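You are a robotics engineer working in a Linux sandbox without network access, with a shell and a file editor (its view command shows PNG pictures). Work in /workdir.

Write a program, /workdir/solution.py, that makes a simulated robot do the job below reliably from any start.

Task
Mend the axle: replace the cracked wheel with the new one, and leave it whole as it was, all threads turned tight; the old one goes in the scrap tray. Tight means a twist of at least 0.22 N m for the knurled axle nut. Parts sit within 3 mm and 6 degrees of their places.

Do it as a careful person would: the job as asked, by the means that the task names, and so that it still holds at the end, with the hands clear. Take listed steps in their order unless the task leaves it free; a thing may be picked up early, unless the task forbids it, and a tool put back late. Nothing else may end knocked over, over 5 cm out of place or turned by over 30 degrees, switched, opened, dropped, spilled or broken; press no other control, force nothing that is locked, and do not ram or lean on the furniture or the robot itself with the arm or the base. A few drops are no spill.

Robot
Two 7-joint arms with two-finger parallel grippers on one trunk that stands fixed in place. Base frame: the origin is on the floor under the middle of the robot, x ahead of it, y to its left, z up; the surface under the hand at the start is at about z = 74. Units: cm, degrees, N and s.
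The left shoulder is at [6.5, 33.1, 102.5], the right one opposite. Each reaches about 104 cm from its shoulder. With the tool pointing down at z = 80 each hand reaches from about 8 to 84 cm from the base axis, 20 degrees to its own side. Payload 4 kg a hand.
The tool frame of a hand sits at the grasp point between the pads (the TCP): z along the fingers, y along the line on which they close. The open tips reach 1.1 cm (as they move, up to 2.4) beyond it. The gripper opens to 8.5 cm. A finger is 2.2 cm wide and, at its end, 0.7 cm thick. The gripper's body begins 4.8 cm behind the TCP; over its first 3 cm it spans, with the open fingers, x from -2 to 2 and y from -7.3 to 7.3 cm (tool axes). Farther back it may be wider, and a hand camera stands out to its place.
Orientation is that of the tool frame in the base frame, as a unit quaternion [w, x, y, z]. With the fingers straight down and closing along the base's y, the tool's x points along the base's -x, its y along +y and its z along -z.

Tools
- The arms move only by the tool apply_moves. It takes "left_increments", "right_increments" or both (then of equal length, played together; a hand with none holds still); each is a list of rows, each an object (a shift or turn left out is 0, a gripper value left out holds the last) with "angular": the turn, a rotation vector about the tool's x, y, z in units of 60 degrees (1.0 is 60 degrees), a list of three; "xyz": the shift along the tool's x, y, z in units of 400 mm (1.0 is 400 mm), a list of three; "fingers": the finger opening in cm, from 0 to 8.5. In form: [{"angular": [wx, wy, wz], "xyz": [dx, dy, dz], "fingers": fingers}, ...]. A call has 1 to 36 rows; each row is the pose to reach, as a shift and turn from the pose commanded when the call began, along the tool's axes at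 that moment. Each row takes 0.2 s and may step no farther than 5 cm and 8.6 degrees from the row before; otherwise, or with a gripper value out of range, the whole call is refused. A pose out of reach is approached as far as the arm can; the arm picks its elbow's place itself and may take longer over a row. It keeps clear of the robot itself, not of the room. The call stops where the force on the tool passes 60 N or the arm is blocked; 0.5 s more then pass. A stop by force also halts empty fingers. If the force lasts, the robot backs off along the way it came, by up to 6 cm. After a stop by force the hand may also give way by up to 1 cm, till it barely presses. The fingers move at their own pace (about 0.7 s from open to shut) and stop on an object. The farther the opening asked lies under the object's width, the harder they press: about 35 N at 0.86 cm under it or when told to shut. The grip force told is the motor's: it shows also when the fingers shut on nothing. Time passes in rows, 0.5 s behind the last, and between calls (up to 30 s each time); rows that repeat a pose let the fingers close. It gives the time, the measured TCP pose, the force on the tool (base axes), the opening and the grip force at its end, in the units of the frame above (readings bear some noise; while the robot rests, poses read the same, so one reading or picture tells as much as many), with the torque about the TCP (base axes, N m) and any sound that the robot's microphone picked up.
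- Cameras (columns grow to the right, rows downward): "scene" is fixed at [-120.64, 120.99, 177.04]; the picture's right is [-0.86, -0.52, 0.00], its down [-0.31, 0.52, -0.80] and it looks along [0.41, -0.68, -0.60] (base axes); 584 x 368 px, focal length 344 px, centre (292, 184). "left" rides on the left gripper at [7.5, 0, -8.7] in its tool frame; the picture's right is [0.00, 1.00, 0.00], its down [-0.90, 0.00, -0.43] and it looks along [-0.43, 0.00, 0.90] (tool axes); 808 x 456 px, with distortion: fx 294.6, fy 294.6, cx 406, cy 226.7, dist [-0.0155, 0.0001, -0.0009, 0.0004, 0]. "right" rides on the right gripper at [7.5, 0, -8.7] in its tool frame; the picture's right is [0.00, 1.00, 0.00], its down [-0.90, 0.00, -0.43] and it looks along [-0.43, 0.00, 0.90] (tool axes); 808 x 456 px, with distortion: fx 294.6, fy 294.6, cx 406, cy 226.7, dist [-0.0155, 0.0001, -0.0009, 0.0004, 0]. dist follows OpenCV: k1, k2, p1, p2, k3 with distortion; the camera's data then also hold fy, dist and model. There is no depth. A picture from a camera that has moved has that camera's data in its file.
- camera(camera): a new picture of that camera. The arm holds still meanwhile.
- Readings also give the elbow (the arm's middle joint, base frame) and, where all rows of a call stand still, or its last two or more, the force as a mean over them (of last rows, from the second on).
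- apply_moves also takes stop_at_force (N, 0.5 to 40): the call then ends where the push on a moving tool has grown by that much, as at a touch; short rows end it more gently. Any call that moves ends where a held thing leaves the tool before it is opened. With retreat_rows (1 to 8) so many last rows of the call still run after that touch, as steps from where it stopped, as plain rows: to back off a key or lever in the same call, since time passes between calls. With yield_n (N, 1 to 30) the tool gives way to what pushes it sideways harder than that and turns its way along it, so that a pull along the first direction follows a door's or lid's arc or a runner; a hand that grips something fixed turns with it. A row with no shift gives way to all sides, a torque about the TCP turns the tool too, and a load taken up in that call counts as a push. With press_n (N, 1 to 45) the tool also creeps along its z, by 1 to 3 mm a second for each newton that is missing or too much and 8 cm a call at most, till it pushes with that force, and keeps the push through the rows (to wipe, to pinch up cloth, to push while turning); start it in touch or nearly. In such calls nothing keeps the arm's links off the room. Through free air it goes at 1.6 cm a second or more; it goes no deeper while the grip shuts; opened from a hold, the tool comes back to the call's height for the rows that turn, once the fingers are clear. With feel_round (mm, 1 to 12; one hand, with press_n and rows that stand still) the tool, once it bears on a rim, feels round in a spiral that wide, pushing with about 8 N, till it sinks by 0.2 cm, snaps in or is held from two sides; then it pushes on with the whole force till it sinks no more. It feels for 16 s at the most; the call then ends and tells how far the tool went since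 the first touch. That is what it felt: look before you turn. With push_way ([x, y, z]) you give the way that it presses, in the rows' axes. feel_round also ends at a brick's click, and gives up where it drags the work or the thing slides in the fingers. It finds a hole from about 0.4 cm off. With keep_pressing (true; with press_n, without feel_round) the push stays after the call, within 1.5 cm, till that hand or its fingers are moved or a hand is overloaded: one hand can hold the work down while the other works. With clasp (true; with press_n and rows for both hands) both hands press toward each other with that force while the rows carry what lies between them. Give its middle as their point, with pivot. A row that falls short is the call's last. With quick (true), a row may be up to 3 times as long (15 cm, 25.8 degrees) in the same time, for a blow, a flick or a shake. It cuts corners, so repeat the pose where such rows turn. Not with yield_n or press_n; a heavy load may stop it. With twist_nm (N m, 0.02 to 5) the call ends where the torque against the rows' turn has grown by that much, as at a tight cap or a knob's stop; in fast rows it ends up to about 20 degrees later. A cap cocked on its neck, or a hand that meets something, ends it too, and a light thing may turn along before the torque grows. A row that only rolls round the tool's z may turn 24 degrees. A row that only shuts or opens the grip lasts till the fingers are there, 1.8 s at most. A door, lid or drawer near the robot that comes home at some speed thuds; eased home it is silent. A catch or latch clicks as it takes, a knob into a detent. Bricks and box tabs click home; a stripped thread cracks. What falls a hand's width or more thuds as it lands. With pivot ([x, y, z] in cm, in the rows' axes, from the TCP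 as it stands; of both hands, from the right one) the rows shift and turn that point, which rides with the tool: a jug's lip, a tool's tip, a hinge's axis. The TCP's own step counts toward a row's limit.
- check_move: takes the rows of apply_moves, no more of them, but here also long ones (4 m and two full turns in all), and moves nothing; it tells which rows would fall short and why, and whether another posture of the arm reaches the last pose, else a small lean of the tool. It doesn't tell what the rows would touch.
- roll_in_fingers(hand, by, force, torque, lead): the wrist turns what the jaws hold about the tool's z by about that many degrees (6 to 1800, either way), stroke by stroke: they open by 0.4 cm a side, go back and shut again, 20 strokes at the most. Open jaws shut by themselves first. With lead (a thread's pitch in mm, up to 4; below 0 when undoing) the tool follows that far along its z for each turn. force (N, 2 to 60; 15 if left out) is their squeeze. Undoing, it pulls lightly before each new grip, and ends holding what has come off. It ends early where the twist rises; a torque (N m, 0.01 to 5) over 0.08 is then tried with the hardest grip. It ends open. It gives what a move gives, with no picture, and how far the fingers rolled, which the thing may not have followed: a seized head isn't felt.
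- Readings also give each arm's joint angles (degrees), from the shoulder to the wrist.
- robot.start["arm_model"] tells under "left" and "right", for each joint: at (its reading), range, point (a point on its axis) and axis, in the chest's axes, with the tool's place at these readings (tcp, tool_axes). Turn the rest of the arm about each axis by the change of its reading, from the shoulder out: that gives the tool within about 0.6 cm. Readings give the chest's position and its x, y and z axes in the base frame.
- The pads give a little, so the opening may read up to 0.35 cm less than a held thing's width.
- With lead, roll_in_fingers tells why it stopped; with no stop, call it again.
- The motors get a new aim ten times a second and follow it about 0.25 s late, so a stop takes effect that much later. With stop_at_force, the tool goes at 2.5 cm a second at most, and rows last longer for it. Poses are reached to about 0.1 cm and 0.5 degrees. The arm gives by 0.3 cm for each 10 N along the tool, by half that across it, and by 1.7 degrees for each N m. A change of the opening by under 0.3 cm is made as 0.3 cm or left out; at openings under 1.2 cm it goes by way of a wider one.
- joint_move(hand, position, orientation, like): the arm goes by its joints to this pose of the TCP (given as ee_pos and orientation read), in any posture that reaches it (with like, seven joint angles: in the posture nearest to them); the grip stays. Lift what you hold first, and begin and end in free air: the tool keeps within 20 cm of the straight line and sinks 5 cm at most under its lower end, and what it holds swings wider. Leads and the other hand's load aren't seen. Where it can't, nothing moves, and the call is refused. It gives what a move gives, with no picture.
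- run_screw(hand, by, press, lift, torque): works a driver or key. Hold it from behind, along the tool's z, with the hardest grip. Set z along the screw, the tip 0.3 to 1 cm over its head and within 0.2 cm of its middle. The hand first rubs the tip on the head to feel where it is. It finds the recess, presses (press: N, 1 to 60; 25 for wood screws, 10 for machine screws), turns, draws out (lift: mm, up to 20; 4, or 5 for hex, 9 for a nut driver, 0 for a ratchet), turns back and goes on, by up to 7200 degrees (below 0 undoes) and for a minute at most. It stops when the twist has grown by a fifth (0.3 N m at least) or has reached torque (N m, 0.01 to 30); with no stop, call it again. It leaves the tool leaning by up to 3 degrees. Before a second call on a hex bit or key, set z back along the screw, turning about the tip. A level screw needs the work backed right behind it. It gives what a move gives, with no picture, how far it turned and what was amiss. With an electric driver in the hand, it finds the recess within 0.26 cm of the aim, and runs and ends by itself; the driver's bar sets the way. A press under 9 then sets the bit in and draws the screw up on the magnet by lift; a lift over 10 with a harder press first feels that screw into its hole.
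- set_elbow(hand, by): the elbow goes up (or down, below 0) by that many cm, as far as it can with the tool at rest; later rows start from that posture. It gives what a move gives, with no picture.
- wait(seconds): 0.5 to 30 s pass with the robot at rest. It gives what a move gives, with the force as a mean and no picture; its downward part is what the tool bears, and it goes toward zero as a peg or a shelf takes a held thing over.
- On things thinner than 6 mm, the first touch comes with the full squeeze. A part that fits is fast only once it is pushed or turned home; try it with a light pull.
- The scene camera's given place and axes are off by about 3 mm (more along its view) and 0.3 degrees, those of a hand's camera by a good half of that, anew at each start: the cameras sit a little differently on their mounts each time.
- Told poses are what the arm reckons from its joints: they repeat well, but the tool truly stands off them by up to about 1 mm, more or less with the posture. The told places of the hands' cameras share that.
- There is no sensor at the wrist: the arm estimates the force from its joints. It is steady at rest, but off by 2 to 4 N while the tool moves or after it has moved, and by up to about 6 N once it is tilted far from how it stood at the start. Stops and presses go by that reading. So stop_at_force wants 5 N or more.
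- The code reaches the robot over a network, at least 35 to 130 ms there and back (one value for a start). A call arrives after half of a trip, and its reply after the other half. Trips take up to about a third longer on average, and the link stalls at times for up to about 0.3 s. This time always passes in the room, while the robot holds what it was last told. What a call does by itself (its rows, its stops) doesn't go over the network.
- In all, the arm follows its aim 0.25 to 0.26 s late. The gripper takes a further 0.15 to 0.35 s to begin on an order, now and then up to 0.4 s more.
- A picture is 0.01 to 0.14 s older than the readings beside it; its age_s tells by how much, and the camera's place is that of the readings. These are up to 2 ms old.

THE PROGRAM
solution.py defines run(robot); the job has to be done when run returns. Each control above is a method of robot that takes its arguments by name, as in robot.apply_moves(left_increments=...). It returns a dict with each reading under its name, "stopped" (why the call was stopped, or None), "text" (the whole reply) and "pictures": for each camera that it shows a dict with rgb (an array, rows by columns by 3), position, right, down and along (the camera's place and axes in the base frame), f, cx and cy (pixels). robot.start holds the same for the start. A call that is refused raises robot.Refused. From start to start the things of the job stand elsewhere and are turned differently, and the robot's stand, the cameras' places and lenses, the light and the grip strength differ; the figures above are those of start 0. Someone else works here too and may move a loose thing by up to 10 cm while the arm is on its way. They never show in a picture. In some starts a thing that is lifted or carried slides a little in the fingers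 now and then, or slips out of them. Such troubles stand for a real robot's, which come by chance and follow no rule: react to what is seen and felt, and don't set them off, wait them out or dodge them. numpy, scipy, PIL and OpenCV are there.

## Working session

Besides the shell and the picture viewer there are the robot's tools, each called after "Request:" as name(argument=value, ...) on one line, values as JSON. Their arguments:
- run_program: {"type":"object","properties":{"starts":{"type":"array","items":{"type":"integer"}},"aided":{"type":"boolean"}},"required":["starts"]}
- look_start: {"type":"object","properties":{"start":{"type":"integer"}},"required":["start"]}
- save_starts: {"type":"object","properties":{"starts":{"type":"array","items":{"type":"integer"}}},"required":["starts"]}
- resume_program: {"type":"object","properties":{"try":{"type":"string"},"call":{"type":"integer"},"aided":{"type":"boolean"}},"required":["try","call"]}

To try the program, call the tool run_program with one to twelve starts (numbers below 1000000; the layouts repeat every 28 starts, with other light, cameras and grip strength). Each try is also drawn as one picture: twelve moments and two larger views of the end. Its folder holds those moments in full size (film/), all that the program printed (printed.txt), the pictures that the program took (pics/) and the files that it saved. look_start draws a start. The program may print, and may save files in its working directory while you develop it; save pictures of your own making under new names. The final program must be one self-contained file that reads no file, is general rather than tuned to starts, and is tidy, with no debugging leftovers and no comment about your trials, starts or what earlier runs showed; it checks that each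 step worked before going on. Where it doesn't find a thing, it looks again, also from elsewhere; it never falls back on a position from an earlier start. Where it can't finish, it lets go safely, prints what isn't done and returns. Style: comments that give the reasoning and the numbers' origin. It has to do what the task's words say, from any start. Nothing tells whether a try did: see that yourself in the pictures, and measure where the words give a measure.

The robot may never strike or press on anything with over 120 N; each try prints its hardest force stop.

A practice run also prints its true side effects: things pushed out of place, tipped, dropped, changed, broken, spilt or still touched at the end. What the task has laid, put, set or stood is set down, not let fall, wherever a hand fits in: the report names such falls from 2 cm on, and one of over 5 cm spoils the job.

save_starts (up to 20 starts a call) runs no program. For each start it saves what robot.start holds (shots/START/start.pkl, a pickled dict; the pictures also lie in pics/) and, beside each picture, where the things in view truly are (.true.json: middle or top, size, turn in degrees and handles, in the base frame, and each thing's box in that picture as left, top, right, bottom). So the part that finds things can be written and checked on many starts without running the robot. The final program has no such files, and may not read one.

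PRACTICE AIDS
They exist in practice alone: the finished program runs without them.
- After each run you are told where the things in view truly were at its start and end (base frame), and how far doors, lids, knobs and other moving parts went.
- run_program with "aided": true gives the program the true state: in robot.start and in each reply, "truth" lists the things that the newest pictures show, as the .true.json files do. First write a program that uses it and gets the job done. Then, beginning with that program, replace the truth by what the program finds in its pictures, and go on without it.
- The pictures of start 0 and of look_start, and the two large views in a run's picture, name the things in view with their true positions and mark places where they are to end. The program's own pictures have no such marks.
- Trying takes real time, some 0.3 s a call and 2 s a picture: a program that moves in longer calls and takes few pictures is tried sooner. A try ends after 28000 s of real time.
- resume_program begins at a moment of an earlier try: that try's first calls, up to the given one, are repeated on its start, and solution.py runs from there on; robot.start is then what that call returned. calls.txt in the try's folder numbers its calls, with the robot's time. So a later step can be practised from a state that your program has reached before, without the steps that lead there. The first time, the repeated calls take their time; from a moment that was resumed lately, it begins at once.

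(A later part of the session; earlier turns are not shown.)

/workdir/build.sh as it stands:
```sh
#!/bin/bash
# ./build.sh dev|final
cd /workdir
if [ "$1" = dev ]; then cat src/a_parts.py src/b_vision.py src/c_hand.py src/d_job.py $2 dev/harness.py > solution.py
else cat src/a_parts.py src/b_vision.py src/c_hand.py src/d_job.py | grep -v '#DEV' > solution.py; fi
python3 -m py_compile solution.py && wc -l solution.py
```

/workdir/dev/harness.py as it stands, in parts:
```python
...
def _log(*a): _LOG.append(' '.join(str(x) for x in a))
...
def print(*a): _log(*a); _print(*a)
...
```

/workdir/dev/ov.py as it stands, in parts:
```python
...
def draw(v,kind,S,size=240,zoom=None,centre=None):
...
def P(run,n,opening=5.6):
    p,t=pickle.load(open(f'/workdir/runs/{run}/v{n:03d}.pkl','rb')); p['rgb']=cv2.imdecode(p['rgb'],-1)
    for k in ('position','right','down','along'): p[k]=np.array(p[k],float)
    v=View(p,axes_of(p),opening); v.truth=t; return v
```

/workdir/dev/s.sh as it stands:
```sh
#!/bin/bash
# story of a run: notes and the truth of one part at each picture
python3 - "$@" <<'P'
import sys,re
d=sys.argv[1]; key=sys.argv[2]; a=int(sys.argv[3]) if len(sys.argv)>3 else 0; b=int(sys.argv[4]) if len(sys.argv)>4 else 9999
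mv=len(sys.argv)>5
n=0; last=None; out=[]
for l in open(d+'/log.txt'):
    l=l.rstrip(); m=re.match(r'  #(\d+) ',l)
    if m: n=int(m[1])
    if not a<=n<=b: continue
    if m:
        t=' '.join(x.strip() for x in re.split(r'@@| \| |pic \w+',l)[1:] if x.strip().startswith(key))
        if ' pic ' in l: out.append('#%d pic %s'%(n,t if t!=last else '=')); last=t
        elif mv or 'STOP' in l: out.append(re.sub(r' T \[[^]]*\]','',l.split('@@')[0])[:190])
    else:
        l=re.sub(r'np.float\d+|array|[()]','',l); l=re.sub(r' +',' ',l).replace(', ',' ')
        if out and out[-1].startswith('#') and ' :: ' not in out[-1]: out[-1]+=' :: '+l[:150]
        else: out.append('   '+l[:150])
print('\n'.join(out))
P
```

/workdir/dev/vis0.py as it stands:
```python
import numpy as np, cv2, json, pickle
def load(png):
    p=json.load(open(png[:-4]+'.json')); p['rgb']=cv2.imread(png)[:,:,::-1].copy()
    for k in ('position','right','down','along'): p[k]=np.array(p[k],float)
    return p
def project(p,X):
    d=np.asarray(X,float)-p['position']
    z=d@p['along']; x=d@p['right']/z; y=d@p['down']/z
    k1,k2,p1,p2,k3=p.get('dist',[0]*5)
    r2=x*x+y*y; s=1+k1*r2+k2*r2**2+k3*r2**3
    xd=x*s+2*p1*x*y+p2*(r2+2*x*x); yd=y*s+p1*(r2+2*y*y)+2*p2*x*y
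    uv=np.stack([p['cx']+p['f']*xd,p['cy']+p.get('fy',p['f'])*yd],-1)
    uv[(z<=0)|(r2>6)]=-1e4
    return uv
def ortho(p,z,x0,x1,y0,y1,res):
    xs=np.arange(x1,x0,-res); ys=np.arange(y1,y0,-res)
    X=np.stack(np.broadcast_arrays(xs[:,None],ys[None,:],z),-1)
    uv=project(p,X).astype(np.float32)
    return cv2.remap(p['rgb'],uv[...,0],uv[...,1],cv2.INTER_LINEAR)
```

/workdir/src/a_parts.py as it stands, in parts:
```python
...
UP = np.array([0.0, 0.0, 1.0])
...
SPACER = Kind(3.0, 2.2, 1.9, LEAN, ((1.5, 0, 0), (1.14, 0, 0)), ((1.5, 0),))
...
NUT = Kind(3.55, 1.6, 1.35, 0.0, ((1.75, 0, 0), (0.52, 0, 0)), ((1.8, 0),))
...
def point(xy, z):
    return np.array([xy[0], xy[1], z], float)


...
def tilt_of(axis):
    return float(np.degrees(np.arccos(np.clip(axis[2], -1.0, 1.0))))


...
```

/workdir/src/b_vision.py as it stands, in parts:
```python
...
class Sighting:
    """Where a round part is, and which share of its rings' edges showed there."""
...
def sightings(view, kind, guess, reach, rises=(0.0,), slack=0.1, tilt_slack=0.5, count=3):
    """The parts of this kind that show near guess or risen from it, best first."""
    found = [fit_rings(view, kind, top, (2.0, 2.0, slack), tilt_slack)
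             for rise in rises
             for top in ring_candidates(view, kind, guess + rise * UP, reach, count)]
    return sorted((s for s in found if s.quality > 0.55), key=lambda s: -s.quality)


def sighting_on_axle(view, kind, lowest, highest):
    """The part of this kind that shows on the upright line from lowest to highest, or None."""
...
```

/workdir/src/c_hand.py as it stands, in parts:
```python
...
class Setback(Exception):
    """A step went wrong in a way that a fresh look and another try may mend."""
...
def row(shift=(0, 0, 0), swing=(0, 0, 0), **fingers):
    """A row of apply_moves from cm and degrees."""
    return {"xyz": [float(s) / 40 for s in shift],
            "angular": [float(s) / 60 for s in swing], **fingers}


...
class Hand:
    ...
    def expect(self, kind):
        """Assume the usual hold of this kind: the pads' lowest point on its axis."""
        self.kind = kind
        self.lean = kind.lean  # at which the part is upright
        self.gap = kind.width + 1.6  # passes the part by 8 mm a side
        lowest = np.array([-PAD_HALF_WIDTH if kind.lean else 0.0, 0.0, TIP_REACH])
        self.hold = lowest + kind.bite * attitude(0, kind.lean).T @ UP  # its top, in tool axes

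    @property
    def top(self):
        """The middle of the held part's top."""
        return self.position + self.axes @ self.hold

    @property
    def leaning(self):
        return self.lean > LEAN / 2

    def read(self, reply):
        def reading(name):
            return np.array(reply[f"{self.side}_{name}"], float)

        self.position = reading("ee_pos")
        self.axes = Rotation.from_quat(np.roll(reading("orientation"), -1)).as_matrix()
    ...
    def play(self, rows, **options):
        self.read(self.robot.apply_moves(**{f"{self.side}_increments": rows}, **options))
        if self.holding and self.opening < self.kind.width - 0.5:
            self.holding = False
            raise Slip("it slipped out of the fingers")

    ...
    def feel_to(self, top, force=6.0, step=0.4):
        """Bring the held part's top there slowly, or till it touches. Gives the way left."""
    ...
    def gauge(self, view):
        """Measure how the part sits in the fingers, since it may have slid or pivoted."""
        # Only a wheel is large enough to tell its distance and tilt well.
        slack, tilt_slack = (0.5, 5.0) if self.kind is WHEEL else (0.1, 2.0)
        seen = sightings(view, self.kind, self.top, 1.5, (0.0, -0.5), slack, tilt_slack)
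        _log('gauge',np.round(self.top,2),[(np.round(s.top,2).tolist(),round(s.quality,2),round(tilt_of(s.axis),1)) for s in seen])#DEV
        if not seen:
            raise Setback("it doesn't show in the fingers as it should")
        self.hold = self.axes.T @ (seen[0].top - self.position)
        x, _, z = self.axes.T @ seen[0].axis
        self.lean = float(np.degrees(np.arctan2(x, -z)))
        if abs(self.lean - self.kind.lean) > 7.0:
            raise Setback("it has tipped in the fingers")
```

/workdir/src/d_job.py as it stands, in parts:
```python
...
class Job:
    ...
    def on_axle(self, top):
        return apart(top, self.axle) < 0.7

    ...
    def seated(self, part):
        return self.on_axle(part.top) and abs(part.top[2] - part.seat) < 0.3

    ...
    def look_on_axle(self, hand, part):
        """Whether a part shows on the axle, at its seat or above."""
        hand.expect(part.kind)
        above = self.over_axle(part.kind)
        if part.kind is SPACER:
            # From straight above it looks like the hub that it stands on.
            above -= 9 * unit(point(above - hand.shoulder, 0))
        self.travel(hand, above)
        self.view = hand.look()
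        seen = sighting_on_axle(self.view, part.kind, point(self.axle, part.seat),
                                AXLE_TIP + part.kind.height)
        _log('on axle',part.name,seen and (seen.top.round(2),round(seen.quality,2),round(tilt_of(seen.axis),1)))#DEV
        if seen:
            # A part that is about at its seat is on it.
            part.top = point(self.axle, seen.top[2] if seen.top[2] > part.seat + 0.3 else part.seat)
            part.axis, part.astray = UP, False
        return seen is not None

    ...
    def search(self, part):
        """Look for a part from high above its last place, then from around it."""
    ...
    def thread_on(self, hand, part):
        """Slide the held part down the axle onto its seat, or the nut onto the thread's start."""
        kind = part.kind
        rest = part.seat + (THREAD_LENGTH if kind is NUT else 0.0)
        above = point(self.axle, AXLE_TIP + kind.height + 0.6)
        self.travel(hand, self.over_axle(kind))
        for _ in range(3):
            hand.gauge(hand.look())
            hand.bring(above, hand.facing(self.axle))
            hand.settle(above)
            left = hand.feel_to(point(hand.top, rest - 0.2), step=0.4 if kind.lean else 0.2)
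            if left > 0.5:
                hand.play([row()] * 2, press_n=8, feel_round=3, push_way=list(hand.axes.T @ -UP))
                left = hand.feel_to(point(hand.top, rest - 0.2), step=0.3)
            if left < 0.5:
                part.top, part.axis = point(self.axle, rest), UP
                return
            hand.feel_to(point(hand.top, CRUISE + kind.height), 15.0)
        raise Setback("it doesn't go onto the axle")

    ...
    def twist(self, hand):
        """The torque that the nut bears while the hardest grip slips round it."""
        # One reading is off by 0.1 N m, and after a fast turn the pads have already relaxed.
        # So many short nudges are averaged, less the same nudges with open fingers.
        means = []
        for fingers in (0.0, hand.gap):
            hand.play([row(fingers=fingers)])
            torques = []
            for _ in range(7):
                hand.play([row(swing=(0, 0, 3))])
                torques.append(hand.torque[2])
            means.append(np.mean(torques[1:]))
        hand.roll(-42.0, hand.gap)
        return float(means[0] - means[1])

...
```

```bash
cd /workdir; cat > dev/t_x.py <<'E'
import sys; sys.path.insert(0,'/workdir/dev')
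from ov import *
ims=[]
for run,n,trim,ax in (('023_start2',167,(0.13,0.19,-0.45),(65.046,-7.954)),('023_start2',103,(0.13,0.19,-0.45),(65.046,-7.954)),('023_start9',173,(-0.14,-0.1,-0.29),(59.933,-12.926))):
    v=P(run,n,4.6); v.origin=v.origin+v.tool_axes@np.array(trim)
    print(v.origin,[ (o['name'],o.get('centre')) for o in v.truth if 'spacer' in o['name'] or 'wheel' in o['name']])
    s=Sighting(point(ax,88.8),UP,0)
    ims.append(draw(v,SPACER,[s],size=230))
    s=sighting_on_axle(v,SPACER,point(ax,88.8),97.5); print(s)
    ims.append(draw(v,SPACER,[s],size=230))
cv2.imwrite('dev/a.png',np.vstack([np.hstack(ims[0::2]),np.hstack(ims[1::2])]))
E
python3 dev/t_x.py
```

```text
[ 56.52574924 -11.60999856 111.57416779] [('wheel', [65.0, -8.0, 77.8]), ('wheel', [65.0, -8.0, 84.4]), ('axle spacer', [65.0, -8.0, 87.7]), ('wheel', [57.3, -40.1, 76.2]), ('cracked wheel', [88.8, -27.5, 76.6])]
Sighting(top=array([64.99986706, -7.91465375, 89.36946945]), axis=array([-0.01068678, -0.00913245,  0.99990119]), quality=0.894513454894701)
[ 56.55773298 -11.60103754 111.56448976] [('wheel', [65.0, -8.0, 77.8]), ('wheel', [68.9, 26.0, 76.2]), ('axle spacer', [65.0, -8.0, 87.7]), ('wheel', [57.3, -40.1, 76.2]), ('cracked wheel', [65.0, -8.0, 84.4])]
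Sighting(top=array([65.0272124 , -7.93599232, 89.1525888 ]), axis=array([-0.0078087 , -0.00796197,  0.99993781]), quality=0.8261262421090584)
[ 51.17619222 -15.96554722 111.29156346] [('wheel', [60.0, -13.0, 77.8]), ('wheel', [60.0, -13.1, 84.4]), ('axle spacer', [60.0, -13.0, 87.7]), ('wheel', [45.0, 6.0, 76.2]), ('cracked wheel', [67.6, -38.7, 76.6])]
Sighting(top=array([ 59.8966414 , -12.93712235,  89.10091934]), axis=array([-0.02032667, -0.00401621,  0.99978532]), quality=0.8461970117626565)
```

View /workdir/dev/a.png

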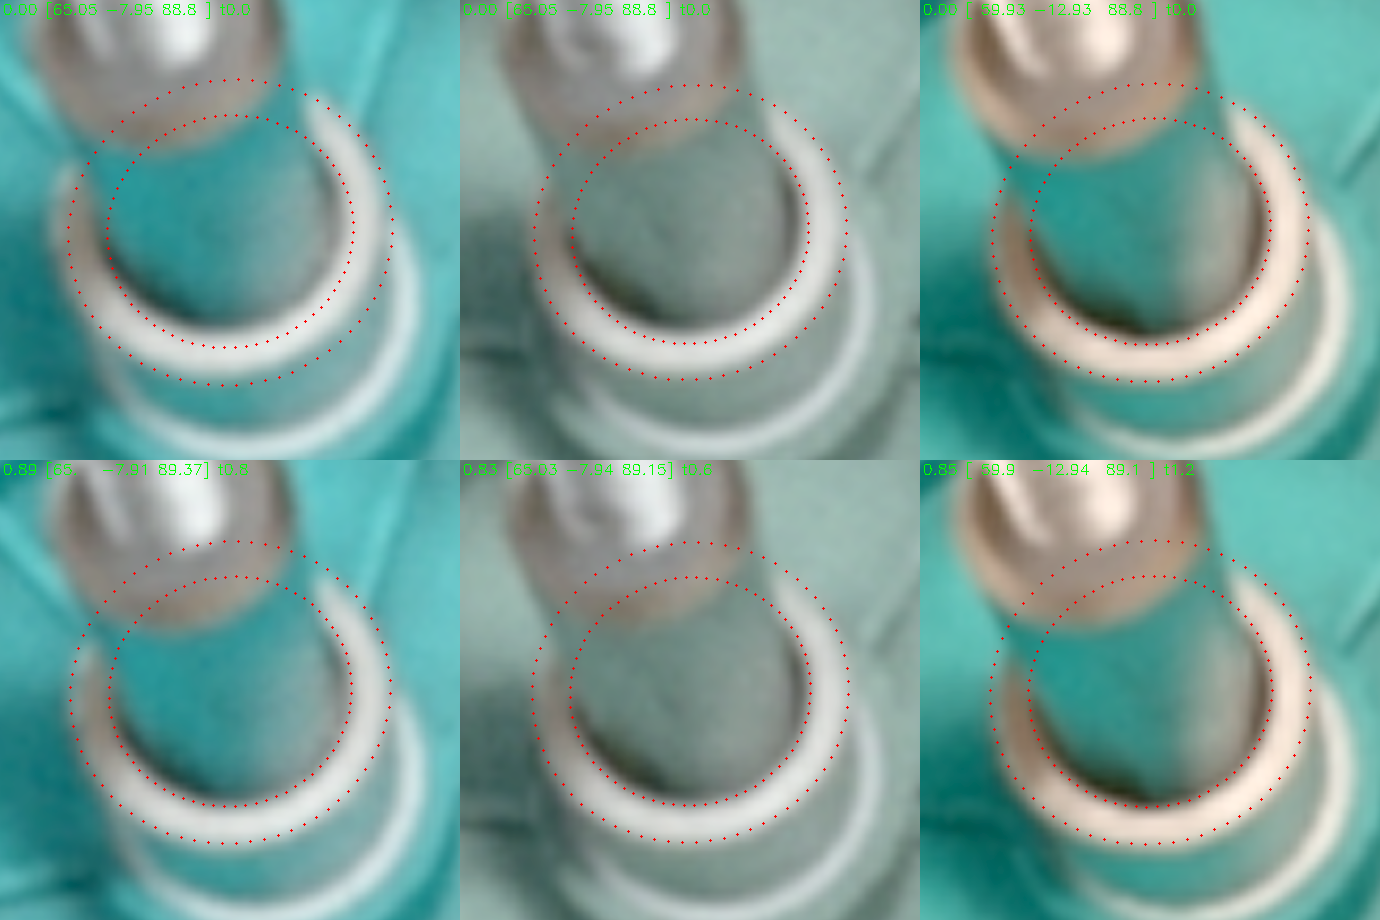

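```bash
cd /workdir; python3 - <<'E'
import re
def sub(f,a,b):
    s=open(f).read(); assert s.count(a)==1,(f,a,s.count(a)); open(f,'w').write(s.replace(a,b))
f='src/d_job.py'
sub(f,'''    @property
    def faces(self):''','''    @property
    def leeway(self):
        """How far over its seat it may seem to be: all but the nut slide home by themselves."""
        return 0.3 if self.kind is NUT else 0.9

    @property
    def faces(self):''')
sub(f,'''        return self.on_axle(part.top) and abs(part.top[2] - part.seat) < 0.3''','''        return self.on_axle(part.top) and part.top[2] < part.seat + part.leeway''')
sub(f,'''            # A part that is about at its seat is on it.
            part.top = point(self.axle, seen.top[2] if seen.top[2] > part.seat + 0.3 else part.seat)
            part.axis, part.astray = UP, False
''','''            part.top, part.axis, part.astray = point(self.axle, seen.top[2]), UP, False
            if self.seated(part):
                part.top[2] = part.seat
''')
sub(f,'''            left = hand.feel_to(point(hand.top, rest - 0.2), step=0.4 if kind.lean else 0.2)
            if left > 0.5:
                hand.play([row()] * 2, press_n=8, feel_round=3, push_way=list(hand.axes.T @ -UP))
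                left = hand.feel_to(point(hand.top, rest - 0.2), step=0.3)
            if left < 0.5:
''','''            hand.feel_to(point(hand.top, rest - 0.2), step=0.4 if kind.lean else 0.2)
            if hand.top[2] > rest + part.leeway:
                hand.play([row()] * 2, press_n=8, feel_round=3, push_way=list(hand.axes.T @ -UP))
                hand.feel_to(point(hand.top, rest - 0.2), step=0.3)
            if hand.top[2] < rest + part.leeway:
''')
sub(f,'''        # So many short nudges are averaged, less the same nudges with open fingers.
        means = []''','''        # So this is the median of many short nudges, less that with open fingers.
        medians = []''')
sub(f,'''            means.append(np.mean(torques[1:]))''','''            medians.append(np.median(torques[1:]))''')
sub(f,'''        return float(means[0] - means[1])''','''        return float(medians[0] - medians[1])''')
f='src/c_hand.py'
sub(f,'''        seen = sightings(view, self.kind, self.top, 1.5, (0.0, -0.5), slack, tilt_slack)
        _log('gauge',np.round(self.top,2),[(np.round(s.top,2).tolist(),round(s.quality,2),round(tilt_of(s.axis),1)) for s in seen])#DEV
        if not seen:
            raise Setback("it doesn't show in the fingers as it should")
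        self.hold = self.axes.T @ (seen[0].top - self.position)
        x, _, z = self.axes.T @ seen[0].axis
''','''        found = sightings(view, self.kind, self.top, 1.5, (0.0, -0.5), slack, tilt_slack)
        _log('gauge',np.round(self.top,2),[(np.round(s.top,2).tolist(),round(s.quality,2),round(tilt_of(s.axis),1)) for s in found])#DEV
        if not found:
            raise Setback("it doesn't show in the fingers as it should")
        # Of those that look alike, the likelier has moved less, and down rather than aside.
        seen = max(found, key=lambda s: s.quality - np.abs(s.top - self.top) @ (0.4, 0.4, 0.15))
        self.hold = self.axes.T @ (seen.top - self.position)
        x, _, z = self.axes.T @ seen.axis
''')
E
python3 - <<'E'
import re,glob
# did anything loose move between looks without the robot?
for d in sorted(glob.glob('/workdir/runs/0[12]*')):
    try: L=open(d+'/log.txt').read().split('\n')
    except: continue
    tr=[]
    for l in L:
        m=re.search(r'tray \[([-\d.]+), ([-\d.]+)',l)
        if m:
            p=(float(m[1]),float(m[2]))
            if not tr or abs(tr[-1][0]-p[0])+abs(tr[-1][1]-p[1])>0.5: tr.append(p)
    sp=[]
    for l in L:
        if 'flat new wheel' in l or 'survey' in l: sp.append(re.sub(r'np.float64|[()]','',l)[:130])
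    print(d[-14:],tr)
E
```

```text
uns/012_start0 [(81.0, -13.6)]
ns/012_start11 [(82.7, -30.3)]
ns/012_start15 [(61.3, -32.3)]
ns/012_start16 [(84.3, -11.2)]
ns/012_start18 [(66.8, -28.7)]
uns/012_start2 [(88.5, -27.6)]
ns/012_start21 [(64.1, -32.9)]
ns/012_start24 [(91.1, -0.8)]
ns/012_start25 [(71.5, -20.4)]
uns/012_start4 [(65.3, -27.3)]
uns/012_start6 [(68.4, -34.2)]
uns/012_start9 [(67.2, -38.8)]
uns/013_start0 [(81.0, -13.6)]
uns/014_start0 []
ns/015_start18 [(66.8, -28.7)]
ns/015_start24 [(91.1, -0.8)]
uns/015_start4 [(65.3, -27.3)]
uns/015_start9 [(67.2, -38.8)]
uns/016_start1 [(67.5, -23.0)]
ns/016_start10 [(82.9, -20.8)]
ns/016_start12 [(75.7, -19.6)]
ns/016_start13 [(79.0, -13.2)]
uns/016_start3 [(72.7, -38.8)]
uns/016_start5 [(82.3, -16.7)]
uns/016_start7 [(82.6, -21.0)]
uns/016_start8 [(67.7, -16.1)]
uns/017_start8 [(67.7, -16.1)]
uns/018_start7 [(82.6, -21.0)]
uns/019_start0 [(81.0, -13.6)]
uns/020_start0 []
uns/021_start1 [(67.5, -23.0)]
ns/021_start15 [(61.3, -32.3)]
ns/021_start24 [(91.1, -0.8)]
uns/021_start9 [(67.2, -38.8)]
ns/022_start14 [(84.3, -16.9)]
uns/022_start2 [(88.5, -27.6)]
ns/022_start21 [(64.1, -32.9)]
uns/022_start7 [(82.6, -21.0)]
uns/023_start1 [(67.5, -23.0)]
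ns/023_start15 [(61.3, -32.3)]
ns/023_start19 [(67.5, -20.6)]
uns/023_start2 [(88.5, -27.6)]
ns/023_start26 [(74.7, -30.2)]
uns/023_start9 [(67.2, -38.8)]
```

```bash
cd /workdir; sed -i 's/^PLAN=.*/PLAN=(1,3,3,3)/' dev/x_drops.py; ./build.sh dev dev/x_drops.py
```

```text
1442 solution.py
```

Request:
run_program(starts=[104,111,118,127,135,140], aided=true)

```text
start 104: the program ran to its end; ended at 423 s after 161 calls; force stops 0; side effects: none; picture: runs/024_start104/film.png
truly, at the start (base frame, cm): wheel middle [60.0, -3.0, 77.8], turned -90.0 degrees; wheel middle [65.4, 33.2, 76.2], turned -119.0 degrees; wheel middle [60.0, -3.0, 91.0], turned -90.0 degrees; brass axle washer middle [60.0, -3.0, 93.4], turned -90.0 degrees; knurled axle nut middle [60.0, -3.0, 94.5], turned -90.0 degrees; cracked wheel middle [60.0, -3.0, 84.4], turned -90.0 degrees; scrap tray top [83.4, -27.1, 74.4], turned -95.0 degrees
truly, at the end (base frame, cm): wheel middle [60.0, -3.0, 77.8], turned -90.0 degrees; wheel middle [65.4, 33.2, 76.2], turned -119.0 degrees; wheel middle [60.0, -3.0, 91.0], turned -89.0 degrees; knurled axle nut middle [50.2, -26.8, 74.8], turned -166.0 degrees; cracked wheel middle [60.0, -3.0, 84.4], turned -89.0 degrees; scrap tray top [83.4, -27.1, 74.4], turned -95.0 degrees
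DROP nut path [ 46.7 -16.4  98.5]
nut: it slipped out of the fingers
nut: it slipped out of the fingers
  recovered 133
DROP washer path [47.5 -5.  97.3]
washer: it slipped out of the fingers
HALT neither hand can get at the washer
calls 161 real 219

start 111: the program ran to its end; ended at 649 s after 270 calls; force stops 0; side effects: none; picture: runs/024_start111/film.png
truly, at the start (base frame, cm): wheel middle [60.0, 2.0, 77.8], turned -90.0 degrees; wheel middle [59.8, 20.1, 76.2], turned -9.0 degrees; wheel middle [60.0, 2.0, 91.0], turned -90.0 degrees; brass axle washer middle [60.0, 2.0, 93.4], turned -90.0 degrees; knurled axle nut middle [60.0, 2.0, 94.5], turned -90.0 degrees; cracked wheel middle [60.0, 2.0, 84.4], turned -90.0 degrees; scrap tray top [74.1, -30.9, 74.4], turned -98.0 degrees
truly, at the end (base frame, cm): wheel middle [60.0, 2.0, 77.8], turned -90.0 degrees; wheel middle [59.8, 20.1, 76.2], turned -9.0 degrees; axle spacer middle [60.0, 2.0, 87.7], turned -89.0 degrees; wheel middle [60.7, 1.1, 95.7], turned -92.0 degrees; brass axle washer middle [42.9, 20.6, 74.2], turned 96.0 degrees; knurled axle nut middle [40.1, 7.6, 74.8], turned -109.0 degrees; cracked wheel middle [60.0, 2.0, 84.4], turned -89.0 degrees; scrap tray top [74.1, -30.9, 74.4], turned -98.0 degrees; blue clutch puck middle [55.5, 50.5, 75.9], turned -180.0 degrees; blue clutch puck middle [55.5, 55.3, 75.9], turned -180.0 degrees; red clutch puck middle [55.5, 60.1, 75.9], turned -180.0 degrees; blue clutch puck middle [55.5, 64.9, 75.9], turned -180.0 degrees; red clutch puck middle [55.5, 69.7, 75.9], turned -180.0 degrees; red clutch puck middle [55.5, 74.5, 75.9], turned -180.0 degrees; knurled clutch nut middle [66.0, 63.0, 74.8], turned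 -90.0 degrees
DROP nut path [56.2  2.9 98.3]
nut: it slipped out of the fingers
  recovered 92
DROP washer path [48.8 13.9 97.2]
washer: it slipped out of the fingers
  recovered 131
DROP washer vert [42.2 21.1 83.3]
washer: it slipped out of the fingers
  recovered 163
DROP washer vert [42.  21.  85.6]
washer: it slipped out of the fingers
  recovered 189
DROP top wheel path [ 58.6  -1.1 101.2]
top wheel: it slipped out of the fingers
  recovered 225
DROP top wheel path [ 55.   -8.4 101.2]
top wheel: it slipped out of the fingers
HALT the top wheel isn't to be seen
calls 270 real 333

start 118: the program ran to its end; ended at 497 s after 209 calls; force stops 0; side effects: none; picture: runs/024_start118/film.png
truly, at the start (base frame, cm): wheel middle [60.0, -3.0, 77.8], turned -90.0 degrees; wheel middle [62.5, 29.1, 76.2], turned 174.0 degrees; wheel middle [60.0, -3.0, 91.0], turned -90.0 degrees; knurled axle nut middle [60.0, -3.0, 94.5], turned -90.0 degrees; cracked wheel middle [60.0, -3.0, 84.4], turned -90.0 degrees; scrap tray top [68.5, -34.2, 74.4], turned -99.0 degrees
truly, at the end (base frame, cm): wheel middle [60.0, -3.0, 77.8], turned -90.0 degrees; wheel middle [62.5, 29.1, 76.2], turned 174.0 degrees; wheel middle [60.0, -3.0, 91.0], turned -89.0 degrees; brass axle washer middle [52.0, -4.0, 74.2], turned -147.0 degrees; knurled axle nut middle [44.7, -17.0, 74.8], turned -83.0 degrees; cracked wheel middle [60.0, -3.0, 84.4], turned -89.0 degrees; scrap tray top [68.5, -34.2, 74.4], turned -99.0 degrees
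DROP nut path [55.3 -7.6 98.3]
nut: it slipped out of the fingers
  recovered 77
DROP washer path [58.2 -3.3 97.2]
washer: it slipped out of the fingers
  recovered 128
DROP washer vert [34.9 -6.9 83.4]
washer: it slipped out of the fingers
  recovered 151
DROP washer path [59.5 -3.  97.3]
washer: it slipped out of the fingers
washer: it slipped out of the fingers
HALT neither hand can get at the washer
calls 209 real 240

start 127: the program ran to its end; ended at 1082 s after 487 calls; force stops 0; side effects: none; picture: runs/024_start127/film.png
truly, at the start (base frame, cm): wheel middle [60.0, -3.0, 77.8], turned -90.0 degrees; wheel middle [68.4, 14.6, 76.2], turned -143.0 degrees; wheel middle [60.0, -3.0, 91.0], turned -90.0 degrees; knurled axle nut middle [60.0, -3.0, 94.5], turned -90.0 degrees; cracked wheel middle [60.0, -3.0, 84.4], turned -90.0 degrees; scrap tray top [61.3, -32.3, 74.4], turned -114.0 degrees
truly, at the end (base frame, cm): wheel middle [60.0, -3.0, 77.8], turned -90.0 degrees; wheel middle [68.4, 14.6, 76.2], turned -143.0 degrees; axle spacer middle [63.8, -3.5, 86.3], turned 52.0 degrees; wheel middle [28.5, 30.1, 76.2], turned -4.0 degrees; brass axle washer middle [43.0, 9.0, 74.2], turned 176.0 degrees; knurled axle nut middle [41.3, -0.7, 74.8], turned -157.0 degrees; cracked wheel middle [60.0, -3.0, 84.4], turned -90.0 degrees; scrap tray top [61.3, -32.3, 74.4], turned -114.0 degrees; blue clutch puck middle [55.5, 50.3, 75.9], turned -180.0 degrees; red clutch puck middle [55.5, 55.1, 75.9], turned -180.0 degrees; blue clutch puck middle [55.5, 45.5, 75.9], turned -180.0 degrees; blue clutch puck middle [55.5, 59.9, 75.9], turned -180.0 degrees; red clutch puck middle [55.5, 64.7, 75.9], turned -180.0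 degrees; scrap tray middle [61.3, -32.3, 75.4], turned -114.0 degrees; red clutch puck middle [55.5, 69.5, 75.9], turned -180.0 degrees; axle leaflet middle [90.2, 18.7, 87.3], turned -86.0 degrees
DROP nut path [ 48.7 -14.2  98.4]
nut: it slipped out of the fingers
  recovered 99
DROP washer path [53.2 -9.7 97.3]
washer: it slipped out of the fingers
  recovered 133
DROP washer path [59.7 -3.3 97.3]
washer: it slipped out of the fingers
  recovered 181
DROP washer path [ 46.6 -16.4  97.3]
washer: it slipped out of the fingers
  recovered 223
DROP top wheel path [ 49.   18.1 101.2]
top wheel: it slipped out of the fingers
  recovered 248
DROP top wheel vert [47.  22.  91.9]
top wheel: it slipped out of the fingers
  recovered 272
DROP top wheel vert [46.9 21.9 85.3]
top wheel: it slipped out of the fingers
  recovered 296
DROP upper spacer path [53.2 13.1 99. ]
upper spacer: it slipped out of the fingers
  recovered 328
DROP upper spacer vert [52.  16.  87.3]
upper spacer: it slipped out of the fingers
  recovered 391
DROP upper spacer tip [60.3 -3.9 98.9]
upper spacer: it slipped out of the fingers
HALT the upper spacer isn't to be seen
calls 487 real 517

start 135: the program ran to its end; ended at 267 s after 85 calls; force stops 0; side effects: none; picture: runs/024_start135/film.png
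truly, at the start (base frame, cm): wheel middle [60.0, 2.0, 77.8], turned -90.0 degrees; wheel middle [61.3, 25.9, 76.2], turned 63.0 degrees; wheel middle [60.0, 2.0, 91.0], turned -90.0 degrees; brass axle washer middle [60.0, 2.0, 93.4], turned -90.0 degrees; knurled axle nut middle [60.0, 2.0, 94.5], turned -90.0 degrees; cracked wheel middle [60.0, 2.0, 84.4], turned -90.0 degrees; scrap tray top [64.3, -27.2, 74.4], turned -85.0 degrees
truly, at the end (base frame, cm): wheel middle [60.0, 2.0, 77.8], turned -90.0 degrees; wheel middle [61.3, 25.9, 76.2], turned 63.0 degrees; wheel middle [60.0, 2.0, 91.0], turned -89.0 degrees; knurled axle nut middle [45.0, 19.9, 75.8], turned -92.0 degrees; cracked wheel middle [60.0, 2.0, 84.4], turned -89.0 degrees; scrap tray top [64.3, -27.2, 74.4], turned -85.0 degrees; blue clutch puck middle [55.5, 50.5, 75.9], turned -180.0 degrees; blue clutch puck middle [55.5, 55.3, 75.9], turned -180.0 degrees; red clutch puck middle [55.5, 60.1, 75.9], turned -180.0 degrees; blue clutch puck middle [55.5, 64.9, 75.9], turned -180.0 degrees; red clutch puck middle [55.5, 69.7, 75.9], turned -180.0 degrees; red clutch puck middle [55.5, 74.5, 75.9], turned -180.0 degrees
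DROP nut vert [42.2 20.  84.4]
nut: it slipped out of the fingers
HALT the nut isn't to be seen
calls 85 real 147

start 140: the program ran to its end; ended at 636 s after 384 calls; force stops 0; side effects: none; picture: runs/024_start140/film.png
truly, at the start (base frame, cm): wheel middle [60.0, 17.0, 77.8], turned -90.0 degrees; wheel middle [50.6, 36.4, 76.2], turned 62.0 degrees; wheel middle [60.0, 17.0, 91.0], turned -90.0 degrees; brass axle washer middle [60.0, 17.0, 93.4], turned -90.0 degrees; knurled axle nut middle [60.0, 17.0, 94.5], turned -90.0 degrees; cracked wheel middle [60.0, 17.0, 84.4], turned -90.0 degrees; scrap tray top [81.0, -13.6, 74.4], turned -117.0 degrees
truly, at the end (base frame, cm): wheel middle [60.0, 17.0, 77.8], turned -90.0 degrees; wheel middle [50.6, 36.4, 76.2], turned 62.0 degrees; wheel middle [60.0, 17.0, 91.0], turned -92.0 degrees; brass axle washer middle [40.3, 19.8, 74.2], turned -111.0 degrees; knurled axle nut middle [37.0, 5.9, 74.8], turned -117.0 degrees; cracked wheel middle [60.0, 17.0, 84.4], turned -90.0 degrees; scrap tray top [81.0, -13.6, 74.4], turned -117.0 degrees; blue clutch puck middle [55.5, 65.5, 75.9], turned -180.0 degrees; blue clutch puck middle [55.5, 70.3, 75.9], turned -180.0 degrees; red clutch puck middle [55.5, 75.1, 75.9], turned -180.0 degrees; blue clutch puck middle [55.5, 79.9, 75.9], turned -180.0 degrees
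DROP nut path [58.3 16.2 98.2]
nut: it slipped out of the fingers
  recovered 92
DROP washer path [51.3 18.  97.3]
washer: it slipped out of the fingers
washer: the fingers missed it
washer: the fingers missed it
washer: the fingers missed it
washer: the fingers missed it
washer: the fingers missed it
washer: the fingers missed it
washer: the fingers missed it
washer: the fingers missed it
washer: the fingers missed it
washer: the fingers missed it
washer: the fingers missed it
washer: the fingers missed it
washer: the fingers missed it
washer: the fingers missed it
washer: the fingers missed it
washer: the fingers missed it
HALT the washer couldn't be put in its place
calls 384 real 332
```

```bash
cd /workdir; dev/s.sh runs/024_start104 washer 133 170 | cut -c1-230; echo; dev/s.sh runs/024_start118 washer 151 210 | cut -c1-230
```

```text
    recovered 133
#136 pic  :: flat nut [[50.21 -26.78 75.63] 1.0 0.2 [51.78 -28.47 75.6] 0.68 0.0]
#139 pic washer [60.0, -3.0, 93.4] t0 :: axle fits [[0.02 0.04 0.08] 0.88 [0.02 0.05 0.06] 0.88 [-0.0 0.02 0.14] 0.78 [0.0 0.01 0.26] 0.54]
   on axle washer [60.04 -2.96 93.78] 0.88 1.2
   DROP washer path [47.5 -5. 97.3]
   washer: it slipped out of the fingers
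#149 pic washer [55.7, -3.6, 92.1] t162 :: flat washer [[70.25 0.27 74.5] 0.7 0.0 [70.15 1.3 74.5] 0.64 0.0 [70.69 1.46 74.5] 0.61 0.0 [70.13 -0.75 74.5] 0.61 0.0 [70.79 -1.41 74.5] 0.61 0.0]
   guesses []
   guesses [[55.5 -3.8 93.0] [-0.8 -0.3 0.5] 0.76 [55.8 -3.7 92.3] [0.3 0.0 1.0] 0.73 [55.9 -3.5 92.3] [-0.1 -0.2 1.0] 0.62 [55.7 -3.6 92.3] [-0.1 0.2 1.
#151 pic = :: confirm [55.5 -3.8 93. ] [-0.81 -0.3 0.5 ] 0.76 -> [[55.41 -3.74 92.62] [-0.9 -0.44 0.05] 0.94 [55.73 -3.57 92.26] [0.28 0.06 0.96] 0.89 [55.94 -3.46 
#153 pic = :: agreed [55.76 -3.59 92.28] [0.28 0.06 0.96] 0.87 level [55.76 -3.61 91.9 ] 0.53
   HALT neither hand can get at the washer

    recovered 151
#154 pic washer [34.7, -6.9, 74.2] t0 :: flat washer [[34.61 -6.96 74.52] 0.99 0.2]
   DROP washer path [59.5 -3. 97.3]
   washer: it slipped out of the fingers
#166 pic  :: axle fits [[0.01 -0.01 0.23] 0.6 [0.01 0.0 0.27] 0.6 [0.01 -0.02 -0.07] 0.58 [-0.02 -0.01 0.49] 0.55]
   on axle washer None
#169 pic washer [50.5, -5.3, 74.2] t0 :: flat washer [[50.44 -5.23 74.5] 0.81 0.0 [61.52 -3.36 74.5] 0.63 0.0 [61.1 -2.97 74.5] 0.6 0.0]
   guesses [[50.4 -5.2 74.5] [0.0 0.0 1.0] 0.81]
#172 pic = :: confirm [50.4 -5.2 74.5] [0. 0. 1.] 0.81 -> [[50.5 -5.3 74.84] [-0.1 -0.15 0.98] 1.0 [50.5 -5.27 74.85] [-0.08 0.17 0.98] 1.0 [50.52 -5.28 74.86] [0.1
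#176 pic = :: agreed [50.38 -5.24 74.69] [0.07 0.03 1. ] 1.0 level [50.44 -5.27 74.5 ] 1.0
   odd grip right 1.41 [49.88 -5.63 76.62] [ 0.52 0.33 -0.79] [ 0.54 -0.84 0. ] 4.800000000000001 38
  #185 t445 r n1  [49.95, -5.58, 77.04] F [3.8, 0.8, 2.4] w 0.0 g 22.4 J [38, 44, 9, 130, 10, -32, -12] STOP stopped in row 1 (right hand): the held thing left the tool; the commanded pose i
  #189 t450 r n11 {'stop_at_force': 15.0} [49.9, -5.65, 77.41] F [1.8, 0.6, 0.4] w 0.0 g 22.3 J [38, 43, 8, 130, 10, -32, -11] STOP stopped in row 3 (right hand): the held thing left the too
   washer: it slipped out of the fingers
#193 pic  :: axle fits [[0.01 -0.02 0.28] 0.64 [0.01 -0.0 0.19] 0.64 [-0.01 0.03 -0.03] 0.58 [-0.01 -0.01 0.47] 0.54]
   on axle washer None
#196 pic washer [52.0, -4.0, 74.2] t0 :: flat washer [[51.98 -3.93 74.5] 1.0 0.0 [51.98 -3.93 74.5] 1.0 0.0 [68.07 0.3 74.5] 0.7 0.0 [68.22 -0.73 74.5] 0.64 0.0 [68.03 -1.78 74.5] 0.6 0.0]
   guesses [[52.0 -3.9 74.5] [-0.0 -0.0 1.0] 1.0 [52.0 -3.9 74.5] [-0.0 0.0 1.0] 1.0]
#198 pic = :: confirm [52. -3.9 74.5] [-0. -0. 1.] 1.0 -> [[51.98 -4.03 74.64] [-0.0 0.02 1.0] 1.0 [51.95 -4.02 75.11] [-0.28 0.03 0.96] 1.0 [51.98 -4.01 75.19] [-0
#202 pic = :: agreed [51.89 -4.05 74.61] [-0.02 0. 1. ] 0.99 level [51.91 -4.04 74.5 ] 0.99
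   HALT neither hand can get at the washer
```

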